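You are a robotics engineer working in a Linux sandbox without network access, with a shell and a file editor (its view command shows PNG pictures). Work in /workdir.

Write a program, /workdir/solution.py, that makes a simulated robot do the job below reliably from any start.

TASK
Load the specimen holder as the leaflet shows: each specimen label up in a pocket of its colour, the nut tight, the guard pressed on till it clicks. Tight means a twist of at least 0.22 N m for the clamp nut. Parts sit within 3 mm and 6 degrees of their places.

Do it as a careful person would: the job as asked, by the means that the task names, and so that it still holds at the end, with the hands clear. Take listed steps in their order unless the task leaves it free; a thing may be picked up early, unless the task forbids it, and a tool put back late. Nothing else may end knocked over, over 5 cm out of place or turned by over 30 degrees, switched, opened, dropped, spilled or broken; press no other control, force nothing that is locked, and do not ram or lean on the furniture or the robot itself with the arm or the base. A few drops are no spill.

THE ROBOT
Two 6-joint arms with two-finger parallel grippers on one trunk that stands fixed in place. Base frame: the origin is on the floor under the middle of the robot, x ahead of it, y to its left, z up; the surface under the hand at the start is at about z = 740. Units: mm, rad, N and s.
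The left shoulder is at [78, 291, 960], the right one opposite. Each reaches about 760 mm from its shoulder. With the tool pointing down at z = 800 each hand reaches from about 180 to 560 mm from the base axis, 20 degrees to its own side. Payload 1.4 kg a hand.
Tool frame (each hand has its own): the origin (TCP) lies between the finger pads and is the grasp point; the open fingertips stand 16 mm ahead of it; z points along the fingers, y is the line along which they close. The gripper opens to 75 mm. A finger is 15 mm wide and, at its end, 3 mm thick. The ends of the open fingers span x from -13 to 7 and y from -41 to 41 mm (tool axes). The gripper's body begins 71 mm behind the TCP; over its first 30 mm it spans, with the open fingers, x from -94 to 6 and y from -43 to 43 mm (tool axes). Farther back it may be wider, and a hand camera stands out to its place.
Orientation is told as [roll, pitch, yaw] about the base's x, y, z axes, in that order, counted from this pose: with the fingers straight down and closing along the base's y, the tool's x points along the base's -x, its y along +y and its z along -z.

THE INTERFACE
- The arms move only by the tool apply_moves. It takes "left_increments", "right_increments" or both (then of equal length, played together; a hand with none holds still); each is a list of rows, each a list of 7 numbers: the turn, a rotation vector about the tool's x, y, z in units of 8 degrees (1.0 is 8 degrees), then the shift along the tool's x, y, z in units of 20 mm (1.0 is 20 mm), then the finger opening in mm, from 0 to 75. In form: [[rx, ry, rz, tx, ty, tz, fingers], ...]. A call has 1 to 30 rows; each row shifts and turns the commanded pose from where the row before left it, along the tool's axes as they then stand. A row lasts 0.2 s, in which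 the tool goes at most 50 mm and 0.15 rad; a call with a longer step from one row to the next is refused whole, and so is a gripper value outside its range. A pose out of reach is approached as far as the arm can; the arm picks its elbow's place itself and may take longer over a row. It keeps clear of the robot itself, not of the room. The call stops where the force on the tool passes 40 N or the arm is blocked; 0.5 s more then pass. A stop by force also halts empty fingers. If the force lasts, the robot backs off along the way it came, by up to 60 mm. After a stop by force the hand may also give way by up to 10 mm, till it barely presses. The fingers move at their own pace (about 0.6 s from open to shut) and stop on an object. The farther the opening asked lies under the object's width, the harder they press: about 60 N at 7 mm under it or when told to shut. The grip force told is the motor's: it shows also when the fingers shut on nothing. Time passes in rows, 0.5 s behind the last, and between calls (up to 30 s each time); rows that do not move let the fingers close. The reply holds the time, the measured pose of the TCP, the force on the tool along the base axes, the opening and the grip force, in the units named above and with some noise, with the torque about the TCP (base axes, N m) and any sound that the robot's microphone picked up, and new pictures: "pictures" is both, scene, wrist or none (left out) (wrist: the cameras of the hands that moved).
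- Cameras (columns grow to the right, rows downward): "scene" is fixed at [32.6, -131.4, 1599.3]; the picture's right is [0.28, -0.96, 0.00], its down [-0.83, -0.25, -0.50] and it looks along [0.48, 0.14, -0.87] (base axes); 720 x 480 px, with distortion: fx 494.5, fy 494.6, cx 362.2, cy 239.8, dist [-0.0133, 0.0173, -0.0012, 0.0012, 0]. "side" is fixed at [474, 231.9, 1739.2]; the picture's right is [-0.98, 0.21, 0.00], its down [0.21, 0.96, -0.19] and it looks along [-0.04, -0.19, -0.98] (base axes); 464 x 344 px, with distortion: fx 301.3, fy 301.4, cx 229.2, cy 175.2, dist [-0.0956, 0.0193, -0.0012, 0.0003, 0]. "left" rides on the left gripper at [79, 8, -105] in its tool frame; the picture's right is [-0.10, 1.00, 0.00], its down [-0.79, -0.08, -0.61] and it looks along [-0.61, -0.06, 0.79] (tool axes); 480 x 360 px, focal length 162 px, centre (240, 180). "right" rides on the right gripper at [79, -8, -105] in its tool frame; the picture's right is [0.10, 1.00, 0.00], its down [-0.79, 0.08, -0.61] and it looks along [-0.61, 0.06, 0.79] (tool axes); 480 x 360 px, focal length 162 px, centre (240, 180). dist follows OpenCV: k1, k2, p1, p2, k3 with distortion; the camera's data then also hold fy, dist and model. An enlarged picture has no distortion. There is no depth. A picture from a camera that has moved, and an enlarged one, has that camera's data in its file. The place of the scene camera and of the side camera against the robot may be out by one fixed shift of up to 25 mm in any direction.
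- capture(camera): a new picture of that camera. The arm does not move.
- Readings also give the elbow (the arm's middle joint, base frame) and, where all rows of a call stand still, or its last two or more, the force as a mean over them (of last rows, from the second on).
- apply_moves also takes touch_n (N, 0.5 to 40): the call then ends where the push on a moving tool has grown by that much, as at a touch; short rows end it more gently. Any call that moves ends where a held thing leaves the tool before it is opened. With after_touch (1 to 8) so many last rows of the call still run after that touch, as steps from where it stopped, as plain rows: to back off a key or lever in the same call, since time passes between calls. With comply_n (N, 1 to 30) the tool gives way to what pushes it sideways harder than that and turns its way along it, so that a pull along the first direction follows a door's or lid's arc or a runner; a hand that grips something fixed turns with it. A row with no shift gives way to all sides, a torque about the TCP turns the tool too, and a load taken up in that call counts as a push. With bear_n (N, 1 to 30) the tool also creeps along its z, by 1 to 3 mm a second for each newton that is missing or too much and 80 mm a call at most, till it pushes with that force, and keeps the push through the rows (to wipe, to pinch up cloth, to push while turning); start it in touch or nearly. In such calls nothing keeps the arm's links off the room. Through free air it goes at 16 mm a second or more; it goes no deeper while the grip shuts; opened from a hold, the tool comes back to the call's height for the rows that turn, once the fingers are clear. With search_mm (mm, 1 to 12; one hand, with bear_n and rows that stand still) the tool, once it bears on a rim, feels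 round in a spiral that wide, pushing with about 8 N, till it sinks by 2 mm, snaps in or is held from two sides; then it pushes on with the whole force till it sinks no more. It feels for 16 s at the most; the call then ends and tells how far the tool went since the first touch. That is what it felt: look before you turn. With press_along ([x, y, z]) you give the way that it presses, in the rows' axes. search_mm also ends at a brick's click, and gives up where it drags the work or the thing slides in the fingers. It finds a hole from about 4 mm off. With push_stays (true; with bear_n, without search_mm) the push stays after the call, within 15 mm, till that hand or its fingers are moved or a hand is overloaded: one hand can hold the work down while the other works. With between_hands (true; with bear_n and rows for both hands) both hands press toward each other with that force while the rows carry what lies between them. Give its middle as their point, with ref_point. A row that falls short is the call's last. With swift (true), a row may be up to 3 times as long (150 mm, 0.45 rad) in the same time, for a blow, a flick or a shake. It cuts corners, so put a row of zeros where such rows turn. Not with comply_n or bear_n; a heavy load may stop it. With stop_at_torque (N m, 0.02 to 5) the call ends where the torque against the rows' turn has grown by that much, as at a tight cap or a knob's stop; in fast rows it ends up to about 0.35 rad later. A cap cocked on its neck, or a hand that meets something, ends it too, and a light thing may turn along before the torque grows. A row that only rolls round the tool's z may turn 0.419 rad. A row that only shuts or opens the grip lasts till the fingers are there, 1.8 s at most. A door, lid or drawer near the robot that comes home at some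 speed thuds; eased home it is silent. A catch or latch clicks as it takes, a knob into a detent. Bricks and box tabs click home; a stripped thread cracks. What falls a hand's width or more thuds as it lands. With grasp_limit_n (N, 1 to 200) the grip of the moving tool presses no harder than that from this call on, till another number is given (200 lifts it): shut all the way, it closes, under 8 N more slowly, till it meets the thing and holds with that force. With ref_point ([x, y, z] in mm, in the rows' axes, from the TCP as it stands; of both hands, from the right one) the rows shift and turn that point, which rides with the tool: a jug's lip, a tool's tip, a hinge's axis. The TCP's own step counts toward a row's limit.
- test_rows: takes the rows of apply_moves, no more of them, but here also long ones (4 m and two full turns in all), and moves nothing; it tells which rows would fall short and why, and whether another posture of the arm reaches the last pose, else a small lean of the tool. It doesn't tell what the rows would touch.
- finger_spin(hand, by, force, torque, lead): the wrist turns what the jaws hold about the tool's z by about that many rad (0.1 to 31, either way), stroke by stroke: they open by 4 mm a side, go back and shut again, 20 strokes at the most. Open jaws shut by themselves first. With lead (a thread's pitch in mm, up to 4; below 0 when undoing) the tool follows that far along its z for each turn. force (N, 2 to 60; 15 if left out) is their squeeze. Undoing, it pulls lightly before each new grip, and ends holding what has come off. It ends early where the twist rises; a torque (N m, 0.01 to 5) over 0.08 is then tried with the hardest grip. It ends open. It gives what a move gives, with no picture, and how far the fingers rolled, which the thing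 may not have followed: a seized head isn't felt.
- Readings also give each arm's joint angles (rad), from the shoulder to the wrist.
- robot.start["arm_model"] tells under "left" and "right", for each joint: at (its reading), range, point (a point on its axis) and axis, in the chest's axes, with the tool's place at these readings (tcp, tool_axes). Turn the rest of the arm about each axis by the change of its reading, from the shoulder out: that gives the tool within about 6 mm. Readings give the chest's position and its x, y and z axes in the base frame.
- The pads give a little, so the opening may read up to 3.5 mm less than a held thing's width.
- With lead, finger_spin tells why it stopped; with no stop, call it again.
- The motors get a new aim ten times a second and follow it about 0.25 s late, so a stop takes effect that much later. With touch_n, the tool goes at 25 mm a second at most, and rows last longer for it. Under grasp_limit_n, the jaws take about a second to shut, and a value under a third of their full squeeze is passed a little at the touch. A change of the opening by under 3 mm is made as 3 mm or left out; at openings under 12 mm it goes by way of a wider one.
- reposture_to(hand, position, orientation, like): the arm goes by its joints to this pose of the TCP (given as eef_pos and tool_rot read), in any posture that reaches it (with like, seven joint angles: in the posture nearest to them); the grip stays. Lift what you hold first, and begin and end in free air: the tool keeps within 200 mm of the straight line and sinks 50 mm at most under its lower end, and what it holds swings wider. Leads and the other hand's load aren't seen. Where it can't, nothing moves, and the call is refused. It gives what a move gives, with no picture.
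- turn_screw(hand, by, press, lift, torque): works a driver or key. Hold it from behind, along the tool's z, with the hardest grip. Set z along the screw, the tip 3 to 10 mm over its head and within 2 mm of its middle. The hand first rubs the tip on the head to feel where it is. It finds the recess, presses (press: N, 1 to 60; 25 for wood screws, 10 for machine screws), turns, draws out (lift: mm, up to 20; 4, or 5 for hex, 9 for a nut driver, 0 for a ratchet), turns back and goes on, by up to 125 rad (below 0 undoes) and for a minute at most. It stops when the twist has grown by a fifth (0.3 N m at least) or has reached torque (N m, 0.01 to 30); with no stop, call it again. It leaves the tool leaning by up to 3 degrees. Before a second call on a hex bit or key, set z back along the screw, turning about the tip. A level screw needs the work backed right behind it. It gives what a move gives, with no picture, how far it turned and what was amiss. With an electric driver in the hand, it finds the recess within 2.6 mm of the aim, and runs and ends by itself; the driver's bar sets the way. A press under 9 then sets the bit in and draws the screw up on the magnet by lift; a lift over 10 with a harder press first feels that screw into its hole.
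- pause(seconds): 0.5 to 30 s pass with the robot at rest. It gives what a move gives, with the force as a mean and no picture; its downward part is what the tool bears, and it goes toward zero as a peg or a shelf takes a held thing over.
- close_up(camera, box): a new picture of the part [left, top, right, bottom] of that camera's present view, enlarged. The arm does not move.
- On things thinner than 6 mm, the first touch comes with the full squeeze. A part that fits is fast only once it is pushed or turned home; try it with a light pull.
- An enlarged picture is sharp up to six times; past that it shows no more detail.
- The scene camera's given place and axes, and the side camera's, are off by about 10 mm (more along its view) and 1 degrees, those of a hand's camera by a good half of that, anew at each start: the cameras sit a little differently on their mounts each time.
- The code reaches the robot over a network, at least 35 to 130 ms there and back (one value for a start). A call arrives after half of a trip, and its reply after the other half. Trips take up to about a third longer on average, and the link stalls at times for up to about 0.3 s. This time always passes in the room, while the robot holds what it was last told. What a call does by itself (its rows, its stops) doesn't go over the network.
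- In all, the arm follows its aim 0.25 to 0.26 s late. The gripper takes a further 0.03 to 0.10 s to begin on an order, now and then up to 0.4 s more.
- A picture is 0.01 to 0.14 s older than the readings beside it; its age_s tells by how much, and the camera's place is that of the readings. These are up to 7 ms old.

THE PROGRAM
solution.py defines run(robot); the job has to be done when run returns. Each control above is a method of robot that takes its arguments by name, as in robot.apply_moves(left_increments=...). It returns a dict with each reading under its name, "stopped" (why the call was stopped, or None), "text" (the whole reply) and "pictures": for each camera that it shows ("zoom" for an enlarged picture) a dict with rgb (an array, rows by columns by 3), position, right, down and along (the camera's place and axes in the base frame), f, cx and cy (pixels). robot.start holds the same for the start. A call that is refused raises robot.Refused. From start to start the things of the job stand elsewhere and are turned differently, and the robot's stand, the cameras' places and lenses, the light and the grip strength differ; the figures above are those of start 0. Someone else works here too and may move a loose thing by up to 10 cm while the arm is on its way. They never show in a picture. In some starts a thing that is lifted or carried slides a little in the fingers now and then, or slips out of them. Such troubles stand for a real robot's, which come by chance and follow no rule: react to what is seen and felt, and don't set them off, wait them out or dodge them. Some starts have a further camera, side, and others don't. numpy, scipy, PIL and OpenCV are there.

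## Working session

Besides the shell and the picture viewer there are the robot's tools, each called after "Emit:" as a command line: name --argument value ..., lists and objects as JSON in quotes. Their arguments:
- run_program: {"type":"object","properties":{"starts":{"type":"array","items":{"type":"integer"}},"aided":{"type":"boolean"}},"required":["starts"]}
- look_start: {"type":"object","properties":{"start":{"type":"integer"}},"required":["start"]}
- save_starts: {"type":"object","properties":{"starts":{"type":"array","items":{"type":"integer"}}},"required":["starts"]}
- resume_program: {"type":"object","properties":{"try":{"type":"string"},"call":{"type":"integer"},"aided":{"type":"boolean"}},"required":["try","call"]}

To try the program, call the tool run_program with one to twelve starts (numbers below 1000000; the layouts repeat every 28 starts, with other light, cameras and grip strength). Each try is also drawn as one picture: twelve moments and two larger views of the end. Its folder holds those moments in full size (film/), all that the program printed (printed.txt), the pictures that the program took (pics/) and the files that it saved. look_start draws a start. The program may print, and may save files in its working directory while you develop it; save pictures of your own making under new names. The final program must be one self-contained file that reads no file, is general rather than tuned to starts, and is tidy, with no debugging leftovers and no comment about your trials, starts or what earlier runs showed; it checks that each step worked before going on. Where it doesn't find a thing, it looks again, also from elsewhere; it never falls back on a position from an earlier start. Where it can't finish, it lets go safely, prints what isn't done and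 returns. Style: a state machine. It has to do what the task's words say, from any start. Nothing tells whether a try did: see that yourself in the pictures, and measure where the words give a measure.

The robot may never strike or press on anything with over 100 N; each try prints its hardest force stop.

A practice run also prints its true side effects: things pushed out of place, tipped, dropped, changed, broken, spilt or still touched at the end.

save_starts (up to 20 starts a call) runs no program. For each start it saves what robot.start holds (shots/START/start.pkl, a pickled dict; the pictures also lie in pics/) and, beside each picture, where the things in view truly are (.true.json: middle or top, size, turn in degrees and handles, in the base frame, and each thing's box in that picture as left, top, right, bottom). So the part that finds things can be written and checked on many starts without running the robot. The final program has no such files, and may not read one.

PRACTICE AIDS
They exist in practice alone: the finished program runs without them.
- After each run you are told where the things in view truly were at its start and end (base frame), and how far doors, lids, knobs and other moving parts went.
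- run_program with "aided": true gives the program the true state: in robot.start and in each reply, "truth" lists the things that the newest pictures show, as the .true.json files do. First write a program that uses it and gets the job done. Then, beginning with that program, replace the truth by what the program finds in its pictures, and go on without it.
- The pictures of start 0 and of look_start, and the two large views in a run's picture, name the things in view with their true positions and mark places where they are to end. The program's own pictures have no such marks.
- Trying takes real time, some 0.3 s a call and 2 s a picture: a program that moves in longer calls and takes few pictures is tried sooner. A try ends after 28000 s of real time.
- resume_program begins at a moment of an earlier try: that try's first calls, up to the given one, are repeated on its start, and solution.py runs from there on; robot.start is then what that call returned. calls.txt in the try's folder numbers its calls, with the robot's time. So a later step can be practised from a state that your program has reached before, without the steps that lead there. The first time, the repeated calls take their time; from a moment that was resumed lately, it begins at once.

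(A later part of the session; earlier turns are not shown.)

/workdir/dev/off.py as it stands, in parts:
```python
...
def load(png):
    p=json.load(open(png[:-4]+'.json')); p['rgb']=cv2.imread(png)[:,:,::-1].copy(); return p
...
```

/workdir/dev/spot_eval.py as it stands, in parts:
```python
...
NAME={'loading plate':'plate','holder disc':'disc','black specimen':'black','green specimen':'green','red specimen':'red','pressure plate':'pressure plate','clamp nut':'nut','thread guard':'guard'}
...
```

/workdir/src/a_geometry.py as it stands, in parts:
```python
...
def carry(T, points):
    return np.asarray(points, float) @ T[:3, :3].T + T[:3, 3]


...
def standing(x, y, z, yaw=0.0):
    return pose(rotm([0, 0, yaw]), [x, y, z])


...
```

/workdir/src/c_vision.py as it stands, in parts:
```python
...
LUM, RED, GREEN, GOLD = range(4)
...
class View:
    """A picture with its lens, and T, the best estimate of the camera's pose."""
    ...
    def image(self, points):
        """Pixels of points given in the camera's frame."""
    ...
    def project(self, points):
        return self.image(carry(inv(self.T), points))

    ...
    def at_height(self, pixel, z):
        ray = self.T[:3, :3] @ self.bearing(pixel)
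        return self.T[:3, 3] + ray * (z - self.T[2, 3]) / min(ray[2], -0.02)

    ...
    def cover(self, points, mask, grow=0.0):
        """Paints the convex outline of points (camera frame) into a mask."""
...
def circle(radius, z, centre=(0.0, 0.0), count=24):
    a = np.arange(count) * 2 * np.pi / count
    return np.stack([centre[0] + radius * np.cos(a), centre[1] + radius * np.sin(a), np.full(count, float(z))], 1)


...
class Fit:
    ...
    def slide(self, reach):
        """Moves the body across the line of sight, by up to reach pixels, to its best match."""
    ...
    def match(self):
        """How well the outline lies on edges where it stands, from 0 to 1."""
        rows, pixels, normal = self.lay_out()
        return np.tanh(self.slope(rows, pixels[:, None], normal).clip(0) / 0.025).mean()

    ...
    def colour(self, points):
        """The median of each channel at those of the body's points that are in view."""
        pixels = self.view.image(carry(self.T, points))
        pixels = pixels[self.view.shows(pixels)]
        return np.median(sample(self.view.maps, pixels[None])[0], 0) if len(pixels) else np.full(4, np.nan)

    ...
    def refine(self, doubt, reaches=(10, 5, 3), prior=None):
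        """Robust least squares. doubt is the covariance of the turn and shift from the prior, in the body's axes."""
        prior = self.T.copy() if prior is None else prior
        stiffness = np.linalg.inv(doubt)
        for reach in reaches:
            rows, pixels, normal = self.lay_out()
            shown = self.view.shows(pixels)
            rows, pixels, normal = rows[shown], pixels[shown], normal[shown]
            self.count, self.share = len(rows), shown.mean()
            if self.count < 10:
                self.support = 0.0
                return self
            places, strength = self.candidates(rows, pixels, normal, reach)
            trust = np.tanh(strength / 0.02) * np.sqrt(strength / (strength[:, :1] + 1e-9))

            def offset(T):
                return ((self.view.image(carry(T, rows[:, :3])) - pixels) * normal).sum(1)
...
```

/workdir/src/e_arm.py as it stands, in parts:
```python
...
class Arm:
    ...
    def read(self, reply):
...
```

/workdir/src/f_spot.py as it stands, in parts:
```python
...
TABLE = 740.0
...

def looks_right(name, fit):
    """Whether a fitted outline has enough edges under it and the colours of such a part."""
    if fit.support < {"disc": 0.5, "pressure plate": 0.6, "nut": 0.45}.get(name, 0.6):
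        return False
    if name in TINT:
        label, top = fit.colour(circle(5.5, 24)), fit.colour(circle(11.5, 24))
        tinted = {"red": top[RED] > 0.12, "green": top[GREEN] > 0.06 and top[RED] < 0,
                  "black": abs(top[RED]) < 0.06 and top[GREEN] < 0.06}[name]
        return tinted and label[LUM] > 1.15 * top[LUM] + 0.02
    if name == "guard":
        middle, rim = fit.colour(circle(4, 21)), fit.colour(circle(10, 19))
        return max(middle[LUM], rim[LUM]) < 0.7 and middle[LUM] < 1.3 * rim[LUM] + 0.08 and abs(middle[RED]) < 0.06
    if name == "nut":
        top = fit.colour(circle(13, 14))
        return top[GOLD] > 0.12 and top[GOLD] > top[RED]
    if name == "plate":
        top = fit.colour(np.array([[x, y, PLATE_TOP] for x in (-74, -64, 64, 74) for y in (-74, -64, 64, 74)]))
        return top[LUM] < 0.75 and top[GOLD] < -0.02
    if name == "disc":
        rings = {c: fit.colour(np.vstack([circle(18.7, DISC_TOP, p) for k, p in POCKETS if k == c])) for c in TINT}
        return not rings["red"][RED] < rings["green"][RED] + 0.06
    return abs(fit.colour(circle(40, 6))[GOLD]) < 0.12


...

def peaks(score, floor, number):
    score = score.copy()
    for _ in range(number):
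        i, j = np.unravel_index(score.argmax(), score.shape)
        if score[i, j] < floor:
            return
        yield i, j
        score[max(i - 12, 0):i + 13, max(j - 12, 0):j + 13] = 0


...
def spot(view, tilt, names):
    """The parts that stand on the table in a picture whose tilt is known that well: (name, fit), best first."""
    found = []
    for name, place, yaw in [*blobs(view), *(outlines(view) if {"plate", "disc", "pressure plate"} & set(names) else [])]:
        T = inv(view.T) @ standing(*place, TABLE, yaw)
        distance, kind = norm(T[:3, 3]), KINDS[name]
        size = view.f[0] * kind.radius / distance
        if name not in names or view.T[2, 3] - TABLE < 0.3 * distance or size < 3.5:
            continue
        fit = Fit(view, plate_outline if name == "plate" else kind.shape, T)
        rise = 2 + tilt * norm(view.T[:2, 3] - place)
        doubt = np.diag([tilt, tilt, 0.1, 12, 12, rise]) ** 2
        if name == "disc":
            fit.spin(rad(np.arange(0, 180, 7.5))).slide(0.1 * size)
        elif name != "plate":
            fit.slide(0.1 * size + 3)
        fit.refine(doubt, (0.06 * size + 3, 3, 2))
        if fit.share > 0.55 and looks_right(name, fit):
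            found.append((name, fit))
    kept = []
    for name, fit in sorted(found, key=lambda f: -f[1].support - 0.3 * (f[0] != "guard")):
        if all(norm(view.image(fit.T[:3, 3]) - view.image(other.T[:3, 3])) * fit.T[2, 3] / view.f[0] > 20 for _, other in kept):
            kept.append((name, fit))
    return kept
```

View /tmp/m1.png

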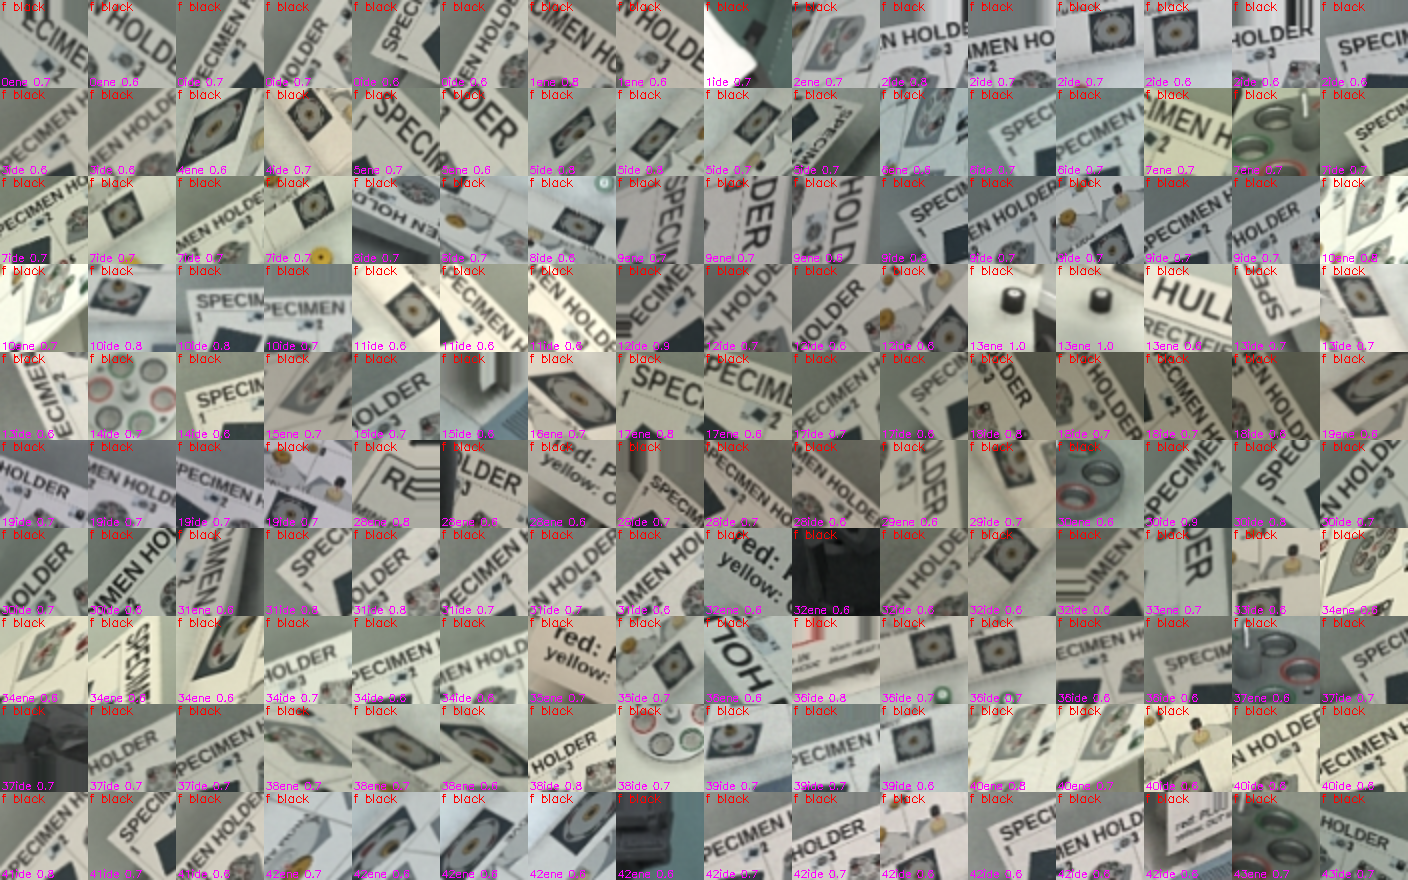

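```bash
cd /workdir; cat > /tmp/t8.py <<'EOF'
exec(open('/workdir/dev/spot_eval.py').read().split("if __name__")[0])
# statistics of true parts, fitted from their true boxes
def stat(a):
    s,cam=a; f=f'/workdir/shots/{s}/pics/000_{cam}.png'; v=View(load(f)); out=[]
    for t in json.load(open(f[:-4]+'.true.json'))['things']:
        if t['name'] not in NAME or 'box' not in t: continue
        n=NAME[t['name']]; k=KINDS[n]; b=t['box']
        p=v.at_height(np.array([b[0]+b[2],b[1]+b[3]])/2,740+(k.height/2 if n!='disc' else 6))
        fit=Fit(v,k.shape,inv(v.T)@standing(*p[:2],740,rad(t['yaw']-90))).slide(5).refine(np.diag([.025,.025,.1,12,12,12])**2,(5,3,2))
        if n in TINT: a_,b_=fit.colour(circle(5.5,24)),fit.colour(circle(11.5,24))
        elif n=='guard': a_,b_=fit.colour(circle(4,21)),fit.colour(circle(10,19))
        elif n=='nut': a_=b_=fit.colour(circle(13,14))
        else: a_=b_=fit.colour(circle(40,6 if n[0]=='p' and n!='plate' else 14))
        out.append((n,cam,fit.support,fit.match(),a_[0],*b_,a_[0]/b_[0]))
    return out
R=[e for o in Pool(2).map(stat,[(s,c) for s in list(range(20))+list(range(28,48)) for c in('scene','side')]) for e in o]
print('support match inner LUM RED GREEN GOLD ratio')
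for n in KINDS:
    A=np.array([e[2:] for e in R if e[0]==n]); print(n,len(A),'sup p10',np.percentile(A[:,0],10).round(2)); A=A[A[:,0]>0.6]
    for p in(3,50,97): print('   ',p,np.nanpercentile(A,p,0))
EOF
timeout 300 python /tmp/t8.py 2>/dev/null
```

```text
support match inner LUM RED GREEN GOLD ratio
plate 80 sup p10 0.76
    3 [ 0.77  0.78  0.44  0.44 -0.09  0.04 -0.1   1.  ]
    50 [ 0.99  0.98  0.52  0.52 -0.08  0.06 -0.09  1.  ]
    97 [ 1.    1.    0.66  0.66 -0.06  0.08 -0.08  1.  ]
disc 78 sup p10 0.54
    3 [ 0.61  0.55  0.51  0.51 -0.03 -0.01 -0.04  1.  ]
    50 [ 0.69  0.63  0.6   0.6  -0.02  0.01 -0.02  1.  ]
    97 [ 0.89  0.83  0.96  0.96 -0.    0.03 -0.01  1.  ]
pressure plate 80 sup p10 0.5
    3 [ 0.62  0.55  0.53  0.53 -0.05 -0.02 -0.07  1.  ]
    50 [ 0.81  0.78  0.72  0.72 -0.04  0.03 -0.04  1.  ]
    97 [ 0.99  0.89  1.42  1.42 -0.01  0.05 -0.02  1.  ]
nut 76 sup p10 0.62
    3 [ 0.67  0.73  0.33  0.33  0.18 -0.32  0.3   1.  ]
    50 [ 0.87  0.97  0.64  0.64  0.33 -0.19  0.5   1.  ]
    97 [ 1.    1.    1.26  1.26  0.51 -0.06  0.73  1.  ]
guard 76 sup p10 0.97
    3 [ 0.81  0.85  0.23  0.24 -0.03  0.   -0.03  0.69]
    50 [ 1.    1.    0.35  0.34 -0.01  0.01 -0.01  0.94]
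    97 [ 1.    1.    0.53  0.54 -0.    0.03  0.01  1.59]
black 155 sup p10 0.98
    3 [ 0.79  0.76  0.75  0.19 -0.02 -0.01 -0.03  1.46]
    50 [ 1.    1.    1.13  0.31 -0.01  0.   -0.01  3.52]
    97 [1.   1.   1.37 0.7  0.01 0.02 0.01 6.21]
green 155 sup p10 0.82
    3 [ 0.79  0.84  0.86  0.33 -0.22  0.1  -0.01  1.41]
    50 [ 0.97  0.94  1.12  0.47 -0.12  0.2   0.02  2.29]
    97 [ 1.    0.97  1.36  0.79 -0.06  0.35  0.05  3.29]
red 145 sup p10 0.78
    3 [ 0.64  0.77  0.83  0.4   0.21 -0.73  0.09  1.36]
    50 [ 0.95  0.99  1.15  0.53  0.37 -0.44  0.19  2.12]
    97 [ 1.    1.    1.36  0.83  0.62 -0.25  0.32  2.86]
```

```bash
cd /workdir; python - <<'EOF'
s=open('src/f_spot.py').read()
a=s.index('def looks_right'); b=s.index('def peaks')
s=s[:a]+'''def stands_out(fit, name):
    """Whether a dark part is evenly dark within its outline and has bright table all round it."""
    kind, view = KINDS[name], fit.view
    body, around = np.zeros((2, view.height, view.width), np.uint8)
    hull = carry(fit.T, np.vstack([circle(kind.radius - 1, z) for z in (1, kind.height - 2)]))
    size = view.f[0] * kind.radius / fit.T[2, 3]
    view.cover(hull, around, 3.5 + 0.4 * size)
    around &= 1 - view.cover(hull, body.copy(), 2 + 0.15 * size)
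    inside, outside = (view.maps[..., LUM][(m > 0) & (view.hidden == 0)] for m in (view.cover(hull, body), around))
    return min(len(inside), len(outside)) > 10 and np.percentile(outside, 20) > 1.35 * np.median(inside)


def looks_right(name, fit):
    """Whether a fitted outline has enough edges under it and the colours of such a part."""
    if fit.support < {"disc": 0.5, "nut": 0.5, "black": 0.8, "guard": 0.8}.get(name, 0.62):
        return False
    if name in TINT:
        label, top = fit.colour(circle(5.5, 24)), fit.colour(circle(11.5, 24))
        tinted = {"red": top[RED] > 0.12, "green": top[GREEN] > 0.06 and top[RED] < 0,
                  "black": abs(top[RED]) < 0.05 and top[GREEN] < 0.06}[name]
        return tinted and label[LUM] > 1.15 * top[LUM] + 0.1 and label[LUM] > 0.5
    if name == "guard":
        middle, rim = fit.colour(circle(4, 21)), fit.colour(circle(10, 19))
        return rim[LUM] < 0.7 and middle[LUM] < min(0.7, 1.7 * rim[LUM] + 0.1) and np.abs(middle[1:]).max() < 0.06
    if name == "nut":
        top = fit.colour(circle(13, 14))
        return top[GOLD] > max(0.15, top[RED])
    if name == "plate":
        top = fit.colour(np.array([[x, y, PLATE_TOP] for x in (-74, -64, 64, 74) for y in (-74, -64, 64, 74)]))
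        return top[LUM] < 0.75 and top[GOLD] < -0.03 and top[GOLD] < -0.8 * top[GREEN]
    if name == "disc":
        rings = {c: fit.colour(np.vstack([circle(18.7, DISC_TOP, p) for k, p in POCKETS if k == c])) for c in TINT}
        return not rings["red"][RED] < rings["green"][RED] + 0.06
    top = fit.colour(circle(40, 6))
    return top[LUM] > 0.3 and np.abs(top[1:]).max() < 0.1


def blobs(view):
    """Names and places of coloured or dark patches that have about the size of a small part."""
    level, red, green, gold = np.moveaxis(view.smooth, 2, 0)
    around = cv2.morphologyEx(level.copy(), cv2.MORPH_CLOSE, np.ones((int(0.15 * view.f[0]) | 1,) * 2, np.uint8))
    masks = [(["red"], (red > 0.1) & (red > gold)), (["nut"], (gold > 0.13) & (gold > red)),
             (["green"], green > 0.06), (["green"], green > 0.15),
             (["black", "guard"], level < 0.75 * around), (["black", "guard"], level < 0.5 * around)]
    for names, mask in masks:
        mask = cv2.morphologyEx((mask & (view.hidden == 0)).astype(np.uint8), cv2.MORPH_OPEN, np.ones((2, 2), np.uint8))
        for contour in cv2.findContours(mask, cv2.RETR_LIST, cv2.CHAIN_APPROX_SIMPLE)[0]:
            moments = cv2.moments(cv2.convexHull(contour))
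            if moments["m00"] < 12 or cv2.contourArea(contour, True) > 0:
                continue
            pixel = np.array([moments["m10"], moments["m01"]]) / moments["m00"]
            for name in names:
                kind = KINDS[name]
                place = view.at_height(pixel, TABLE + kind.height / 2)[:2]
                hull = np.vstack([circle(kind.radius, TABLE + z, place) for z in (0, kind.height)])
                area = cv2.contourArea(cv2.convexHull(view.project(hull).astype(np.float32)))
                if 0.4 * area < moments["m00"] < 2.0 * area:
                    yield name, place, 0.0


'''+s[b:]
s=s.replace('''        if fit.share > 0.55 and looks_right(name, fit):''','''        if fit.share > 0.55 and looks_right(name, fit) and (name not in ("black", "guard") or stands_out(fit, name)):''')
s=s.replace('''    for name, fit in sorted(found, key=lambda f: -f[1].support - 0.3 * (f[0] != "guard")):
        if all(norm(view.image(fit.T[:3, 3]) - view.image(other.T[:3, 3])) * fit.T[2, 3] / view.f[0] > 20 for _, other in kept):
            kept.append((name, fit))
''','''    for name, fit in sorted(found, key=lambda f: (-KINDS[f[0]].radius, -f[1].support)):
        if all(norm((inv(other.T) @ fit.T)[:2, 3]) > max(KINDS[big].radius, 20) for big, other in kept):
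            kept.append((name, fit))
''')
open('src/f_spot.py','w').write(s)
s=open('src/c_vision.py').read()
s=s.replace("len(rows), shown.mean()","len(rows), shown.sum() / max(len(shown), 1)")
open('src/c_vision.py','w').write(s)
EOF
time timeout 550 python dev/spot_eval.py
```

```text
time 1.7546821639624999
plate [75, 5, 11] support ok p5 0.74
disc [69, 11, 0] support ok p5 0.56
pressure plate [55, 25, 4] support ok p5 0.63
nut [69, 7, 2] support ok p5 0.65
guard [56, 21, 16] support ok p5 1.0
black [133, 22, 2] support ok p5 1.0
green [150, 7, 3] support ok p5 0.81
red [137, 8, 2] support ok p5 0.77
real	1m15.200s
user	2m23.552s
sys	0m1.681s
```

View /tmp/m1.png

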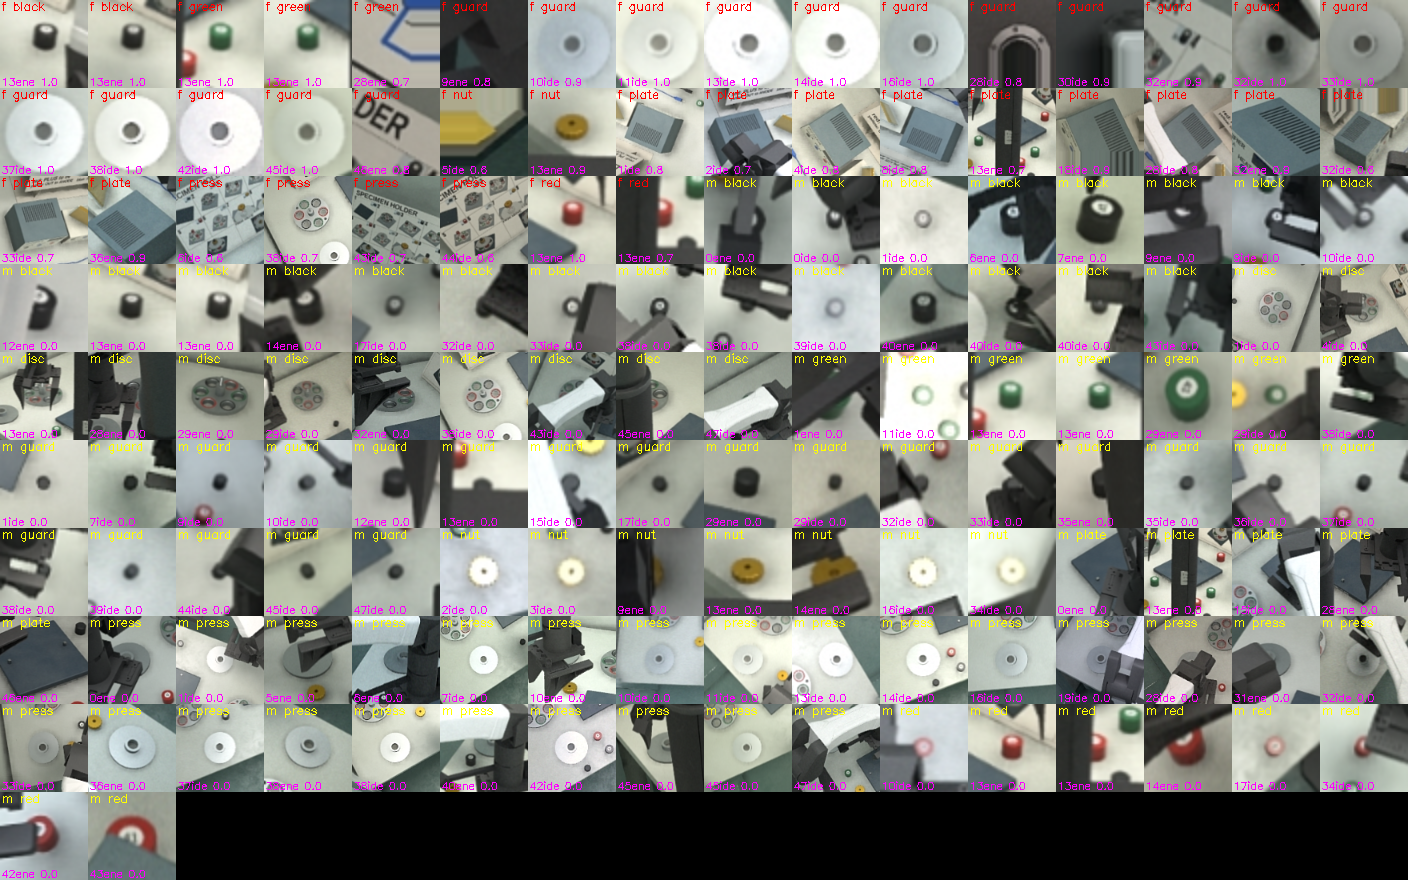

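```bash
cd /workdir && ls -la . src dev tools && wc -l src/*.py
```

```text
.:
total 44
drwxr-xr-x  9 agent agent 4096 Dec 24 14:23 .
drwxr-xr-x 22 root  root  4096 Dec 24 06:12 ..
drwxr-xr-x  2 agent agent 4096 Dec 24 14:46 dev
drwxr-xr-x  2 agent agent 4096 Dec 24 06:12 pics
drwxr-xr-x 17 agent agent 4096 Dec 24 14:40 runs
drwxr-xr-x 42 agent agent 4096 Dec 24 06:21 shots
-rw-r--r--  1 agent agent  154 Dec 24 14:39 solution.py
drwxr-xr-x  2 agent agent 4096 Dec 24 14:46 src
drwxr-xr-x  3 agent agent 4096 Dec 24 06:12 start0
drwxr-xr-x  2 agent agent 4096 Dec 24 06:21 tools

dev:
total 168
drwxr-xr-x 2 agent agent   4096 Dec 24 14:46 .
drwxr-xr-x 9 agent agent   4096 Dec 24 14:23 ..
-rw-r--r-- 1 agent agent 128738 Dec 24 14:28 an8.pkl
-rw-r--r-- 1 agent agent   3502 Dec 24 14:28 an8.py
-rw-r--r-- 1 agent agent   2401 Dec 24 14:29 an8b.py
-rw-r--r-- 1 agent agent   3857 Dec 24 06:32 devarm.py
-rw-r--r-- 1 agent agent   2062 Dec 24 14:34 fake.py
-rw-r--r-- 1 agent agent   3850 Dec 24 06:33 kin.py
-rw-r--r-- 1 agent agent   3095 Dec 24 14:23 off.py
-rw-r--r-- 1 agent agent   2075 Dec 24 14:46 spot_eval.py
-rw-r--r-- 1 agent agent    290 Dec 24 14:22 watch.py

src:
total 60
drwxr-xr-x 2 agent agent  4096 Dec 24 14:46 .
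drwxr-xr-x 9 agent agent  4096 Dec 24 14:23 ..
-rw-r--r-- 1 agent agent  2078 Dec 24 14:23 a_geometry.py
-rw-r--r-- 1 agent agent  2946 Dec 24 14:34 b_belief.py
-rw-r--r-- 1 agent agent 12324 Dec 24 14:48 c_vision.py
-rw-r--r-- 1 agent agent  4736 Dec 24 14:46 d_parts.py
-rw-r--r-- 1 agent agent 12078 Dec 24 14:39 e_arm.py
-rw-r--r-- 1 agent agent  7339 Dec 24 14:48 f_spot.py

tools:
total 16
drwxr-xr-x 2 agent agent 4096 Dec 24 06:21 .
drwxr-xr-x 9 agent agent 4096 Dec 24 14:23 ..
-rw-r--r-- 1 agent agent  670 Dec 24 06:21 mont.py
-rw-r--r-- 1 agent agent 1127 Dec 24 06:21 stats.py
   95 src/a_geometry.py
   71 src/b_belief.py
  239 src/c_vision.py
  120 src/d_parts.py
  231 src/e_arm.py
  134 src/f_spot.py
  890 total
```

```bash
cd /workdir && cat src/a_geometry.py src/b_belief.py
```

```text
import time

import cv2
import numpy as np
from scipy.optimize import least_squares, linear_sum_assignment
from scipy.spatial.transform import Rotation

# ----------------------------------------------------------------------------
# Geometry helpers (mm, rad; poses are 4 x 4 matrices)
# ----------------------------------------------------------------------------

UP = np.array([0.0, 0.0, 1.0])
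POINTING_DOWN = np.diag([-1.0, 1.0, -1.0])
rad = np.radians
norm = np.linalg.norm


def rotm(vector):
    return cv2.Rodrigues(np.asarray(vector, float))[0]


def rotv(matrix):
    return Rotation.from_matrix(matrix).as_rotvec()


def pose(rotation=None, position=None):
    T = np.eye(4)
    if rotation is not None:
        T[:3, :3] = rotation
    if position is not None:
        T[:3, 3] = position
    return T


def inv(T):
    return pose(T[:3, :3].T, -T[:3, :3].T @ T[:3, 3])


def carry(T, points):
    return np.asarray(points, float) @ T[:3, :3].T + T[:3, 3]


def shifted(T, offset):
    return pose(T[:3, :3], T[:3, 3] + offset)


def turned(T, vector, about):
    R = rotm(vector)
    return pose(R, about - R @ about) @ T


def standing(x, y, z, yaw=0.0):
    return pose(rotm([0, 0, yaw]), [x, y, z])


def from_axes(axes, position):
    u, _, vt = np.linalg.svd(np.array(axes, float).T)
    return pose(u @ vt, position)


def unit(v):
    return np.asarray(v, float) / max(norm(v), 1e-12)


def wrap(angle, period=2 * np.pi):
    return (angle + period / 2) % period - period / 2


def heading(v):
    return np.arctan2(v[1], v[0])


def yaw_of(T):
    return heading(T[:3, 0])


def lean_of(T):
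    return np.arccos(np.clip(T[2, 2], -1, 1))


def angle_about(axis, a, b):
    return np.arctan2(axis @ np.cross(a, b), a @ b - (a @ axis) * (b @ axis))


def swing(a, b):
    """Rotation vector of the shortest turn from direction a to direction b."""
    c = np.cross(a, b)
    return unit(c) * np.arctan2(norm(c), a @ b)


def between(A, B, s):
    R = A[:3, :3] @ rotm(s * rotv(A[:3, :3].T @ B[:3, :3]))
    return pose(R, (1 - s) * A[:3, 3] + s * B[:3, 3])


# ----------------------------------------------------------------------------
# One Kalman filter holds all that is uncertain: the arms' and cameras' errors and the parts' poses
# ----------------------------------------------------------------------------

def twist(T):
    return np.append(rotv(T[:3, :3]), T[:3, 3])


class Unknown:
    """A pose, or six joint angles, with its place in the filter's covariance."""

    def __init__(self, value, first):
        self.value, self.index = np.array(value, float), np.arange(first, first + 6)

    def stepped(self, step):
        return self.value + step if self.value.ndim == 1 else self.value @ pose(rotm(step[:3]), step[3:])


class Belief:
    def __init__(self):
        self.P, self.unknowns = np.zeros((0, 0)), []

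    def add(self, value, sigmas):
        unknown = Unknown(value, len(self.P))
        self.unknowns.append(unknown)
        self.P = np.pad(self.P, (0, 6))
        self.loosen(unknown, sigmas)
        return unknown

    def loosen(self, unknown, sigmas, keep=1.0):
        """Adds doubt; keep is the share of what was known that still holds."""
        self.P[unknown.index] *= np.reshape(keep, (-1, 1))
        self.P[:, unknown.index] *= keep
        self.P[unknown.index, unknown.index] += np.square(sigmas)

    def reset(self, unknown, value, sigmas):
        unknown.value = value.copy()
        self.loosen(unknown, sigmas, keep=0.0)

    def linearise(self, predict, unknowns):
        """The pose that predict gives, and its Jacobian in that pose's own axes."""
        T = predict()
        back, A = inv(T), np.zeros((6, len(self.P)))
        for unknown in unknowns:
            value = unknown.value
            for column, step in zip(unknown.index, 1e-5 * np.eye(6)):
                unknown.value = unknown.stepped(step)
                D = back @ predict()
                A[:, column] = np.array([D[2, 1], D[0, 2], D[1, 0], *D[:3, 3]]) / 1e-5
                unknown.value = value
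        return T, A

    def doubt(self, predict, unknowns):
        T, A = self.linearise(predict, unknowns)
        return T, A @ self.P @ A.T

    def update(self, predict, unknowns, seen, information, pull=0.0):
        """Takes in a measurement of the predicted pose, given in information form about seen."""
        before, step = [u.value for u in self.unknowns], np.zeros(len(self.P))
        for _ in range(3):
            T, A = self.linearise(lambda: inv(seen) @ predict(), unknowns)
            A = np.kron(np.eye(2), T[:3, :3]) @ A
            gain = self.P @ A.T @ np.linalg.inv(np.eye(6) + information @ A @ self.P @ A.T)
            step = gain @ (pull - information @ (twist(T) - A @ step))
            for unknown, value in zip(self.unknowns, before):
                unknown.value = value
                unknown.value = unknown.stepped(step[unknown.index])
        self.P -= gain @ information @ A @ self.P
        self.P = (self.P + self.P.T) / 2
```

```bash
cd /workdir && cat src/c_vision.py
```

```text
# ----------------------------------------------------------------------------
# Pictures, and fitting an outline to them
# ----------------------------------------------------------------------------

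LUM, RED, GREEN, GOLD = range(4)
CHANNELS = np.array([[0.33, 0.34, 0.33], [1, -0.6, -0.4], [-1.2, 1.2, 0], [0.5, 0.5, -1]], np.float32)


class View:
    """A picture with its lens, and T, the best estimate of the camera's pose."""

    def __init__(self, picture, white=None):
        self.rgb = np.asarray(picture["rgb"], np.float32)
        self.height, self.width = self.rgb.shape[:2]
        self.f = np.array([picture["f"], picture.get("fy", picture["f"])])
        self.centre = np.array([picture["cx"], picture["cy"]]) - 0.5
        self.dist = np.array(picture["dist"], float) if picture.get("dist") is not None else np.zeros(5)
        self.told = from_axes([picture["right"], picture["down"], picture["along"]], picture["position"])
        self.T = self.told.copy()
        self.white = self.table_colour() if white is None else white
        self.hidden = np.zeros((self.height, self.width), np.uint8)
        self.maps = (self.rgb / self.white) @ CHANNELS.T
        self.smooth = cv2.GaussianBlur(self.maps, (0, 0), 0.9)
        self.gx = cv2.Sobel(self.smooth, cv2.CV_32F, 1, 0) / 8
        self.gy = cv2.Sobel(self.smooth, cv2.CV_32F, 0, 1) / 8

    def table_colour(self):
        pixels = self.rgb[::3, ::3].reshape(-1, 3)
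        level = pixels.mean(1)
        bright = (level >= np.percentile(level, 70)) & (level <= np.percentile(level, 95))
        return np.maximum(np.median(pixels[bright], 0), 1.0)

    def image(self, points):
        """Pixels of points given in the camera's frame."""
        xy = points[..., :2] / np.maximum(points[..., 2:], 1.0)
        if self.dist.any():
            k1, k2, p1, p2, k3 = self.dist
            x, y = xy[..., 0], xy[..., 1]
            r2 = np.minimum(x * x + y * y, 1.5)
            k = 1 + r2 * (k1 + r2 * (k2 + r2 * k3))
            xy = np.stack([x * k + 2 * p1 * x * y + p2 * (r2 + 2 * x * x),
                           y * k + p1 * (r2 + 2 * y * y) + 2 * p2 * x * y], -1)
        return xy * self.f + self.centre

    def project(self, points):
        return self.image(carry(inv(self.T), points))

    def bearing(self, pixel):
        """Unit direction of a pixel in the camera's frame."""
        xy = (np.asarray(pixel, float) - self.centre) / self.f
        for _ in range(8 if self.dist.any() else 0):
            xy = xy + (pixel - self.image(np.append(xy, 1.0))) / self.f
        return unit(np.append(xy, 1.0))

    def at_height(self, pixel, z):
        ray = self.T[:3, :3] @ self.bearing(pixel)
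        return self.T[:3, 3] + ray * (z - self.T[2, 3]) / min(ray[2], -0.02)

    def shows(self, pixels, border=2):
        u, v = np.rint(pixels[..., 0]).astype(int), np.rint(pixels[..., 1]).astype(int)
        inside = (u >= border) & (u < self.width - border) & (v >= border) & (v < self.height - border)
        return inside & (self.hidden[v.clip(0, self.height - 1), u.clip(0, self.width - 1)] == 0)

    def cover(self, points, mask, grow=0.0):
        """Paints the convex outline of points (camera frame) into a mask."""
        pixels = self.image(points).clip(-4000, 4000).astype(np.float32)
        hull = np.rint(cv2.convexHull(pixels) * 8).astype(np.int32)
        cv2.fillConvexPoly(mask, hull, 1, shift=3)
        if grow >= 0.5:
            cv2.polylines(mask, [hull], True, 1, int(round(2 * grow)), shift=3)
        return mask


def sample(layers, pixels):
    pixels = np.asarray(pixels, np.float32)
    return cv2.remap(layers, pixels[..., 0], pixels[..., 1], cv2.INTER_LINEAR, borderMode=cv2.BORDER_REPLICATE)


def circle(radius, z, centre=(0.0, 0.0), count=24):
    a = np.arange(count) * 2 * np.pi / count
    return np.stack([centre[0] + radius * np.cos(a), centre[1] + radius * np.sin(a), np.full(count, float(z))], 1)


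class Outline:
    """The edges of a body as seen from the point eye, in the body's frame.

    Each sample is a row: point (3), tangent (3), outward direction (3), the channel that
    shows the edge, and the sign of that channel's step outward (0: either).
    """

    def __init__(self, eye):
        self.eye, self.rows, self.solids = eye, [], []

    def add(self, points, tangent, outward, channel, sign):
        columns = [np.broadcast_to(c, (len(points), 3)) for c in (points, tangent, outward)]
        self.rows.append(np.hstack(columns + [np.tile([channel, sign], (len(points), 1))]))

    def ring(self, radius, z, channel, sign, centre=(0.0, 0.0), count=40, side=None):
        """A level circle; side keeps its "near" or its "far" arc alone."""
        outward = circle(1.0, 0.0, count=count)
        points = circle(radius, z, centre, count)
        facing = (outward * (self.eye - points)).sum(1) / norm(self.eye - points, axis=1)
        keep = {None: np.ones(count, bool), "near": facing > 0.05, "far": facing < -0.05}[side]
        self.add(points[keep], np.cross(UP, outward[keep]), outward[keep], channel, sign)

    def line(self, a, b, outward, channel, sign, count=8):
        a, b = np.asarray(a, float), np.asarray(b, float)
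        self.add(a + np.outer((np.arange(count) + 0.5) / count, b - a), unit(b - a), outward, channel, sign)

    def flanks(self, radius, low, high, channel, sign, centre=(0.0, 0.0), count=6):
        """The two straight edges of an upright cylinder's silhouette."""
        to_eye = self.eye[:2] - centre
        if norm(to_eye) > 1.5 * radius:
            for way in (-1, 1):
                a = heading(to_eye) + way * np.arccos(radius / norm(to_eye))
                outward = np.array([np.cos(a), np.sin(a), 0.0])
                foot = np.append(centre, 0.0) + radius * outward
                self.line(foot + low * UP, foot + high * UP, outward, channel, sign, count)

    def solid(self, radius, low, high, centre=(0.0, 0.0)):
        """An upright cylinder that hides the edges behind it."""
        self.solids.append((np.asarray(centre, float), radius - 0.3, low + 0.3, high - 0.3))

    def visible(self):
        rows = np.vstack(self.rows)
        points, seen = rows[:, :3], np.ones(len(rows), bool)
        ray = self.eye - points
        rise = np.where(np.abs(ray[:, 2]) < 1e-6, 1e-6, ray[:, 2])
        for centre, radius, low, high in self.solids:
            t = np.sort([(low - points[:, 2]) / rise, (high - points[:, 2]) / rise], 0).clip(0, 1)
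            offset = points[:, :2] - centre
            nearest = np.clip(-(offset * ray[:, :2]).sum(1) / ((ray[:, :2] ** 2).sum(1) + 1e-9), t[0], t[1])
            seen &= (t[1] <= t[0]) | (norm(offset + nearest[:, None] * ray[:, :2], axis=1) > radius)
        return rows[seen]


class Fit:
    """Fits a body's outline to a picture. T is the body's pose in the camera's frame."""

    STEP = 0.006

    def __init__(self, view, shape, T):
        self.view, self.shape, self.T = view, shape, T.copy()
        self.support, self.share, self.count, self.info = 0.0, 0.0, 0, np.zeros((6, 6))

    def lay_out(self):
        outline = Outline(inv(self.T)[:3, 3])
        self.shape(outline)
        rows = outline.visible()
        here, along, out = (self.view.image(carry(self.T, rows[:, :3] + 0.05 * d))
                            for d in (0, rows[:, 3:6], rows[:, 6:9]))
        normal = (along - here)[:, ::-1] * [1, -1]
        normal /= norm(normal, axis=1)[:, None] + 1e-12
        normal *= np.where((normal * (out - here)).sum(1) < 0, -1, 1)[:, None]
        return rows, here, normal

    def slope(self, rows, pixels, normal):
        """Steepness, with the expected sign, at pixels (samples x places x 2)."""
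        pick = np.arange(len(rows)), slice(None), rows[:, 9].astype(int)
        g = sample(self.view.gx, pixels)[pick] * normal[:, :1] + sample(self.view.gy, pixels)[pick] * normal[:, 1:]
        return np.where(rows[:, 10:] == 0, 0.6 * np.abs(g), g * rows[:, 10:]) * self.view.shows(pixels)

    def slide(self, reach):
        """Moves the body across the line of sight, by up to reach pixels, to its best match."""
        rows, pixels, normal = self.lay_out()
        keep = slice(None, None, 1 + len(rows) // 160)
        steps = np.arange(-reach, reach + 0.1, max(1.0, min(2.0, reach / 20), reach / 60))
        shifts = np.stack(np.meshgrid(steps, steps), -1).reshape(-1, 2)
        g = self.slope(rows[keep], pixels[keep, None] + shifts, normal[keep])
        score = np.tanh(g.clip(0) / 0.025).mean(0).reshape(len(steps), -1)
        best = shifts[np.argmax(cv2.GaussianBlur(score, (0, 0), 0.8))]
        middle = carry(self.T, rows[:, :3].mean(0))
        aim = self.view.bearing(self.view.image(middle) + best)
        self.T = pose(rotm(swing(unit(middle), aim))) @ self.T
        return self

    def match(self):
        """How well the outline lies on edges where it stands, from 0 to 1."""
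        rows, pixels, normal = self.lay_out()
        return np.tanh(self.slope(rows, pixels[:, None], normal).clip(0) / 0.025).mean()

    def spin(self, yaws):
        """Turns the body about its z to the best match among these yaws."""
        poses = [self.T @ standing(0, 0, 0, yaw) for yaw in yaws]
        self.T = max(poses, key=lambda T: Fit(self.view, self.shape, T).match())
        return self

    def colour(self, points):
        """The median of each channel at those of the body's points that are in view."""
        pixels = self.view.image(carry(self.T, points))
        pixels = pixels[self.view.shows(pixels)]
        return np.median(sample(self.view.maps, pixels[None])[0], 0) if len(pixels) else np.full(4, np.nan)

    def candidates(self, rows, pixels, normal, reach):
        """The three steepest edges along each sample's normal: offsets and strengths."""
        offsets = np.arange(-reach - 1, reach + 1.1, 0.5)
        tangent = normal[:, ::-1] * [1, -1]
        g = np.mean([self.slope(rows, (pixels + s * tangent)[:, None] + offsets[:, None] * normal[:, None], normal)
                     for s in (-1.5, 0, 1.5)], 0)
        a, b, c = g[:, :-2], g[:, 1:-1], g[:, 2:]
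        peaks = np.where((b > a) & (b >= c) & (b > self.STEP), b, 0.0)
        places = offsets[1:-1] + 0.25 * (a - c) / np.minimum(a - 2 * b + c, -1e-9)
        top = np.argsort(-peaks, 1)[:, :3]
        return np.take_along_axis(places, top, 1), np.take_along_axis(peaks, top, 1)

    def refine(self, doubt, reaches=(10, 5, 3), prior=None):
        """Robust least squares. doubt is the covariance of the turn and shift from the prior, in the body's axes."""
        prior = self.T.copy() if prior is None else prior
        stiffness = np.linalg.inv(doubt)
        for reach in reaches:
            rows, pixels, normal = self.lay_out()
            shown = self.view.shows(pixels)
            rows, pixels, normal = rows[shown], pixels[shown], normal[shown]
            self.count, self.share = len(rows), shown.sum() / max(len(shown), 1)
            if self.count < 10:
                self.support = 0.0
                return self
            places, strength = self.candidates(rows, pixels, normal, reach)
            trust = np.tanh(strength / 0.02) * np.sqrt(strength / (strength[:, :1] + 1e-9))

            def offset(T):
                return ((self.view.image(carry(T, rows[:, :3])) - pixels) * normal).sum(1)

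            J = np.stack([offset(self.T @ pose(rotm(d[:3]), d[3:])) / 1e-4 for d in 1e-4 * np.eye(6)], 1)
            for scale in np.geomspace(0.6 * reach, max(0.6, 0.15 * reach), 5):
                now = offset(self.T)
                miss = places - now[:, None]
                weights = trust / (1 + (miss / scale) ** 2) ** 2
                best = np.arange(len(rows)), weights.argmax(1)
                miss, weight = miss[best], weights[best] / (scale ** 2 + 0.5)
                self.info, pull = J.T @ (J * weight[:, None]), J.T @ (weight * miss)
                step = np.linalg.solve(self.info + stiffness, pull - stiffness @ twist(inv(prior) @ self.T))
                self.T, self.pull = self.T @ pose(rotm(step[:3]), step[3:]), pull - self.info @ step
            self.rows, self.found = rows, (np.abs(miss) < 1.3) & (strength[best] > 0)
            self.miss, self.edges = miss, pixels + places[best][:, None] * normal
            self.support = float(self.found.mean())
        return self
```

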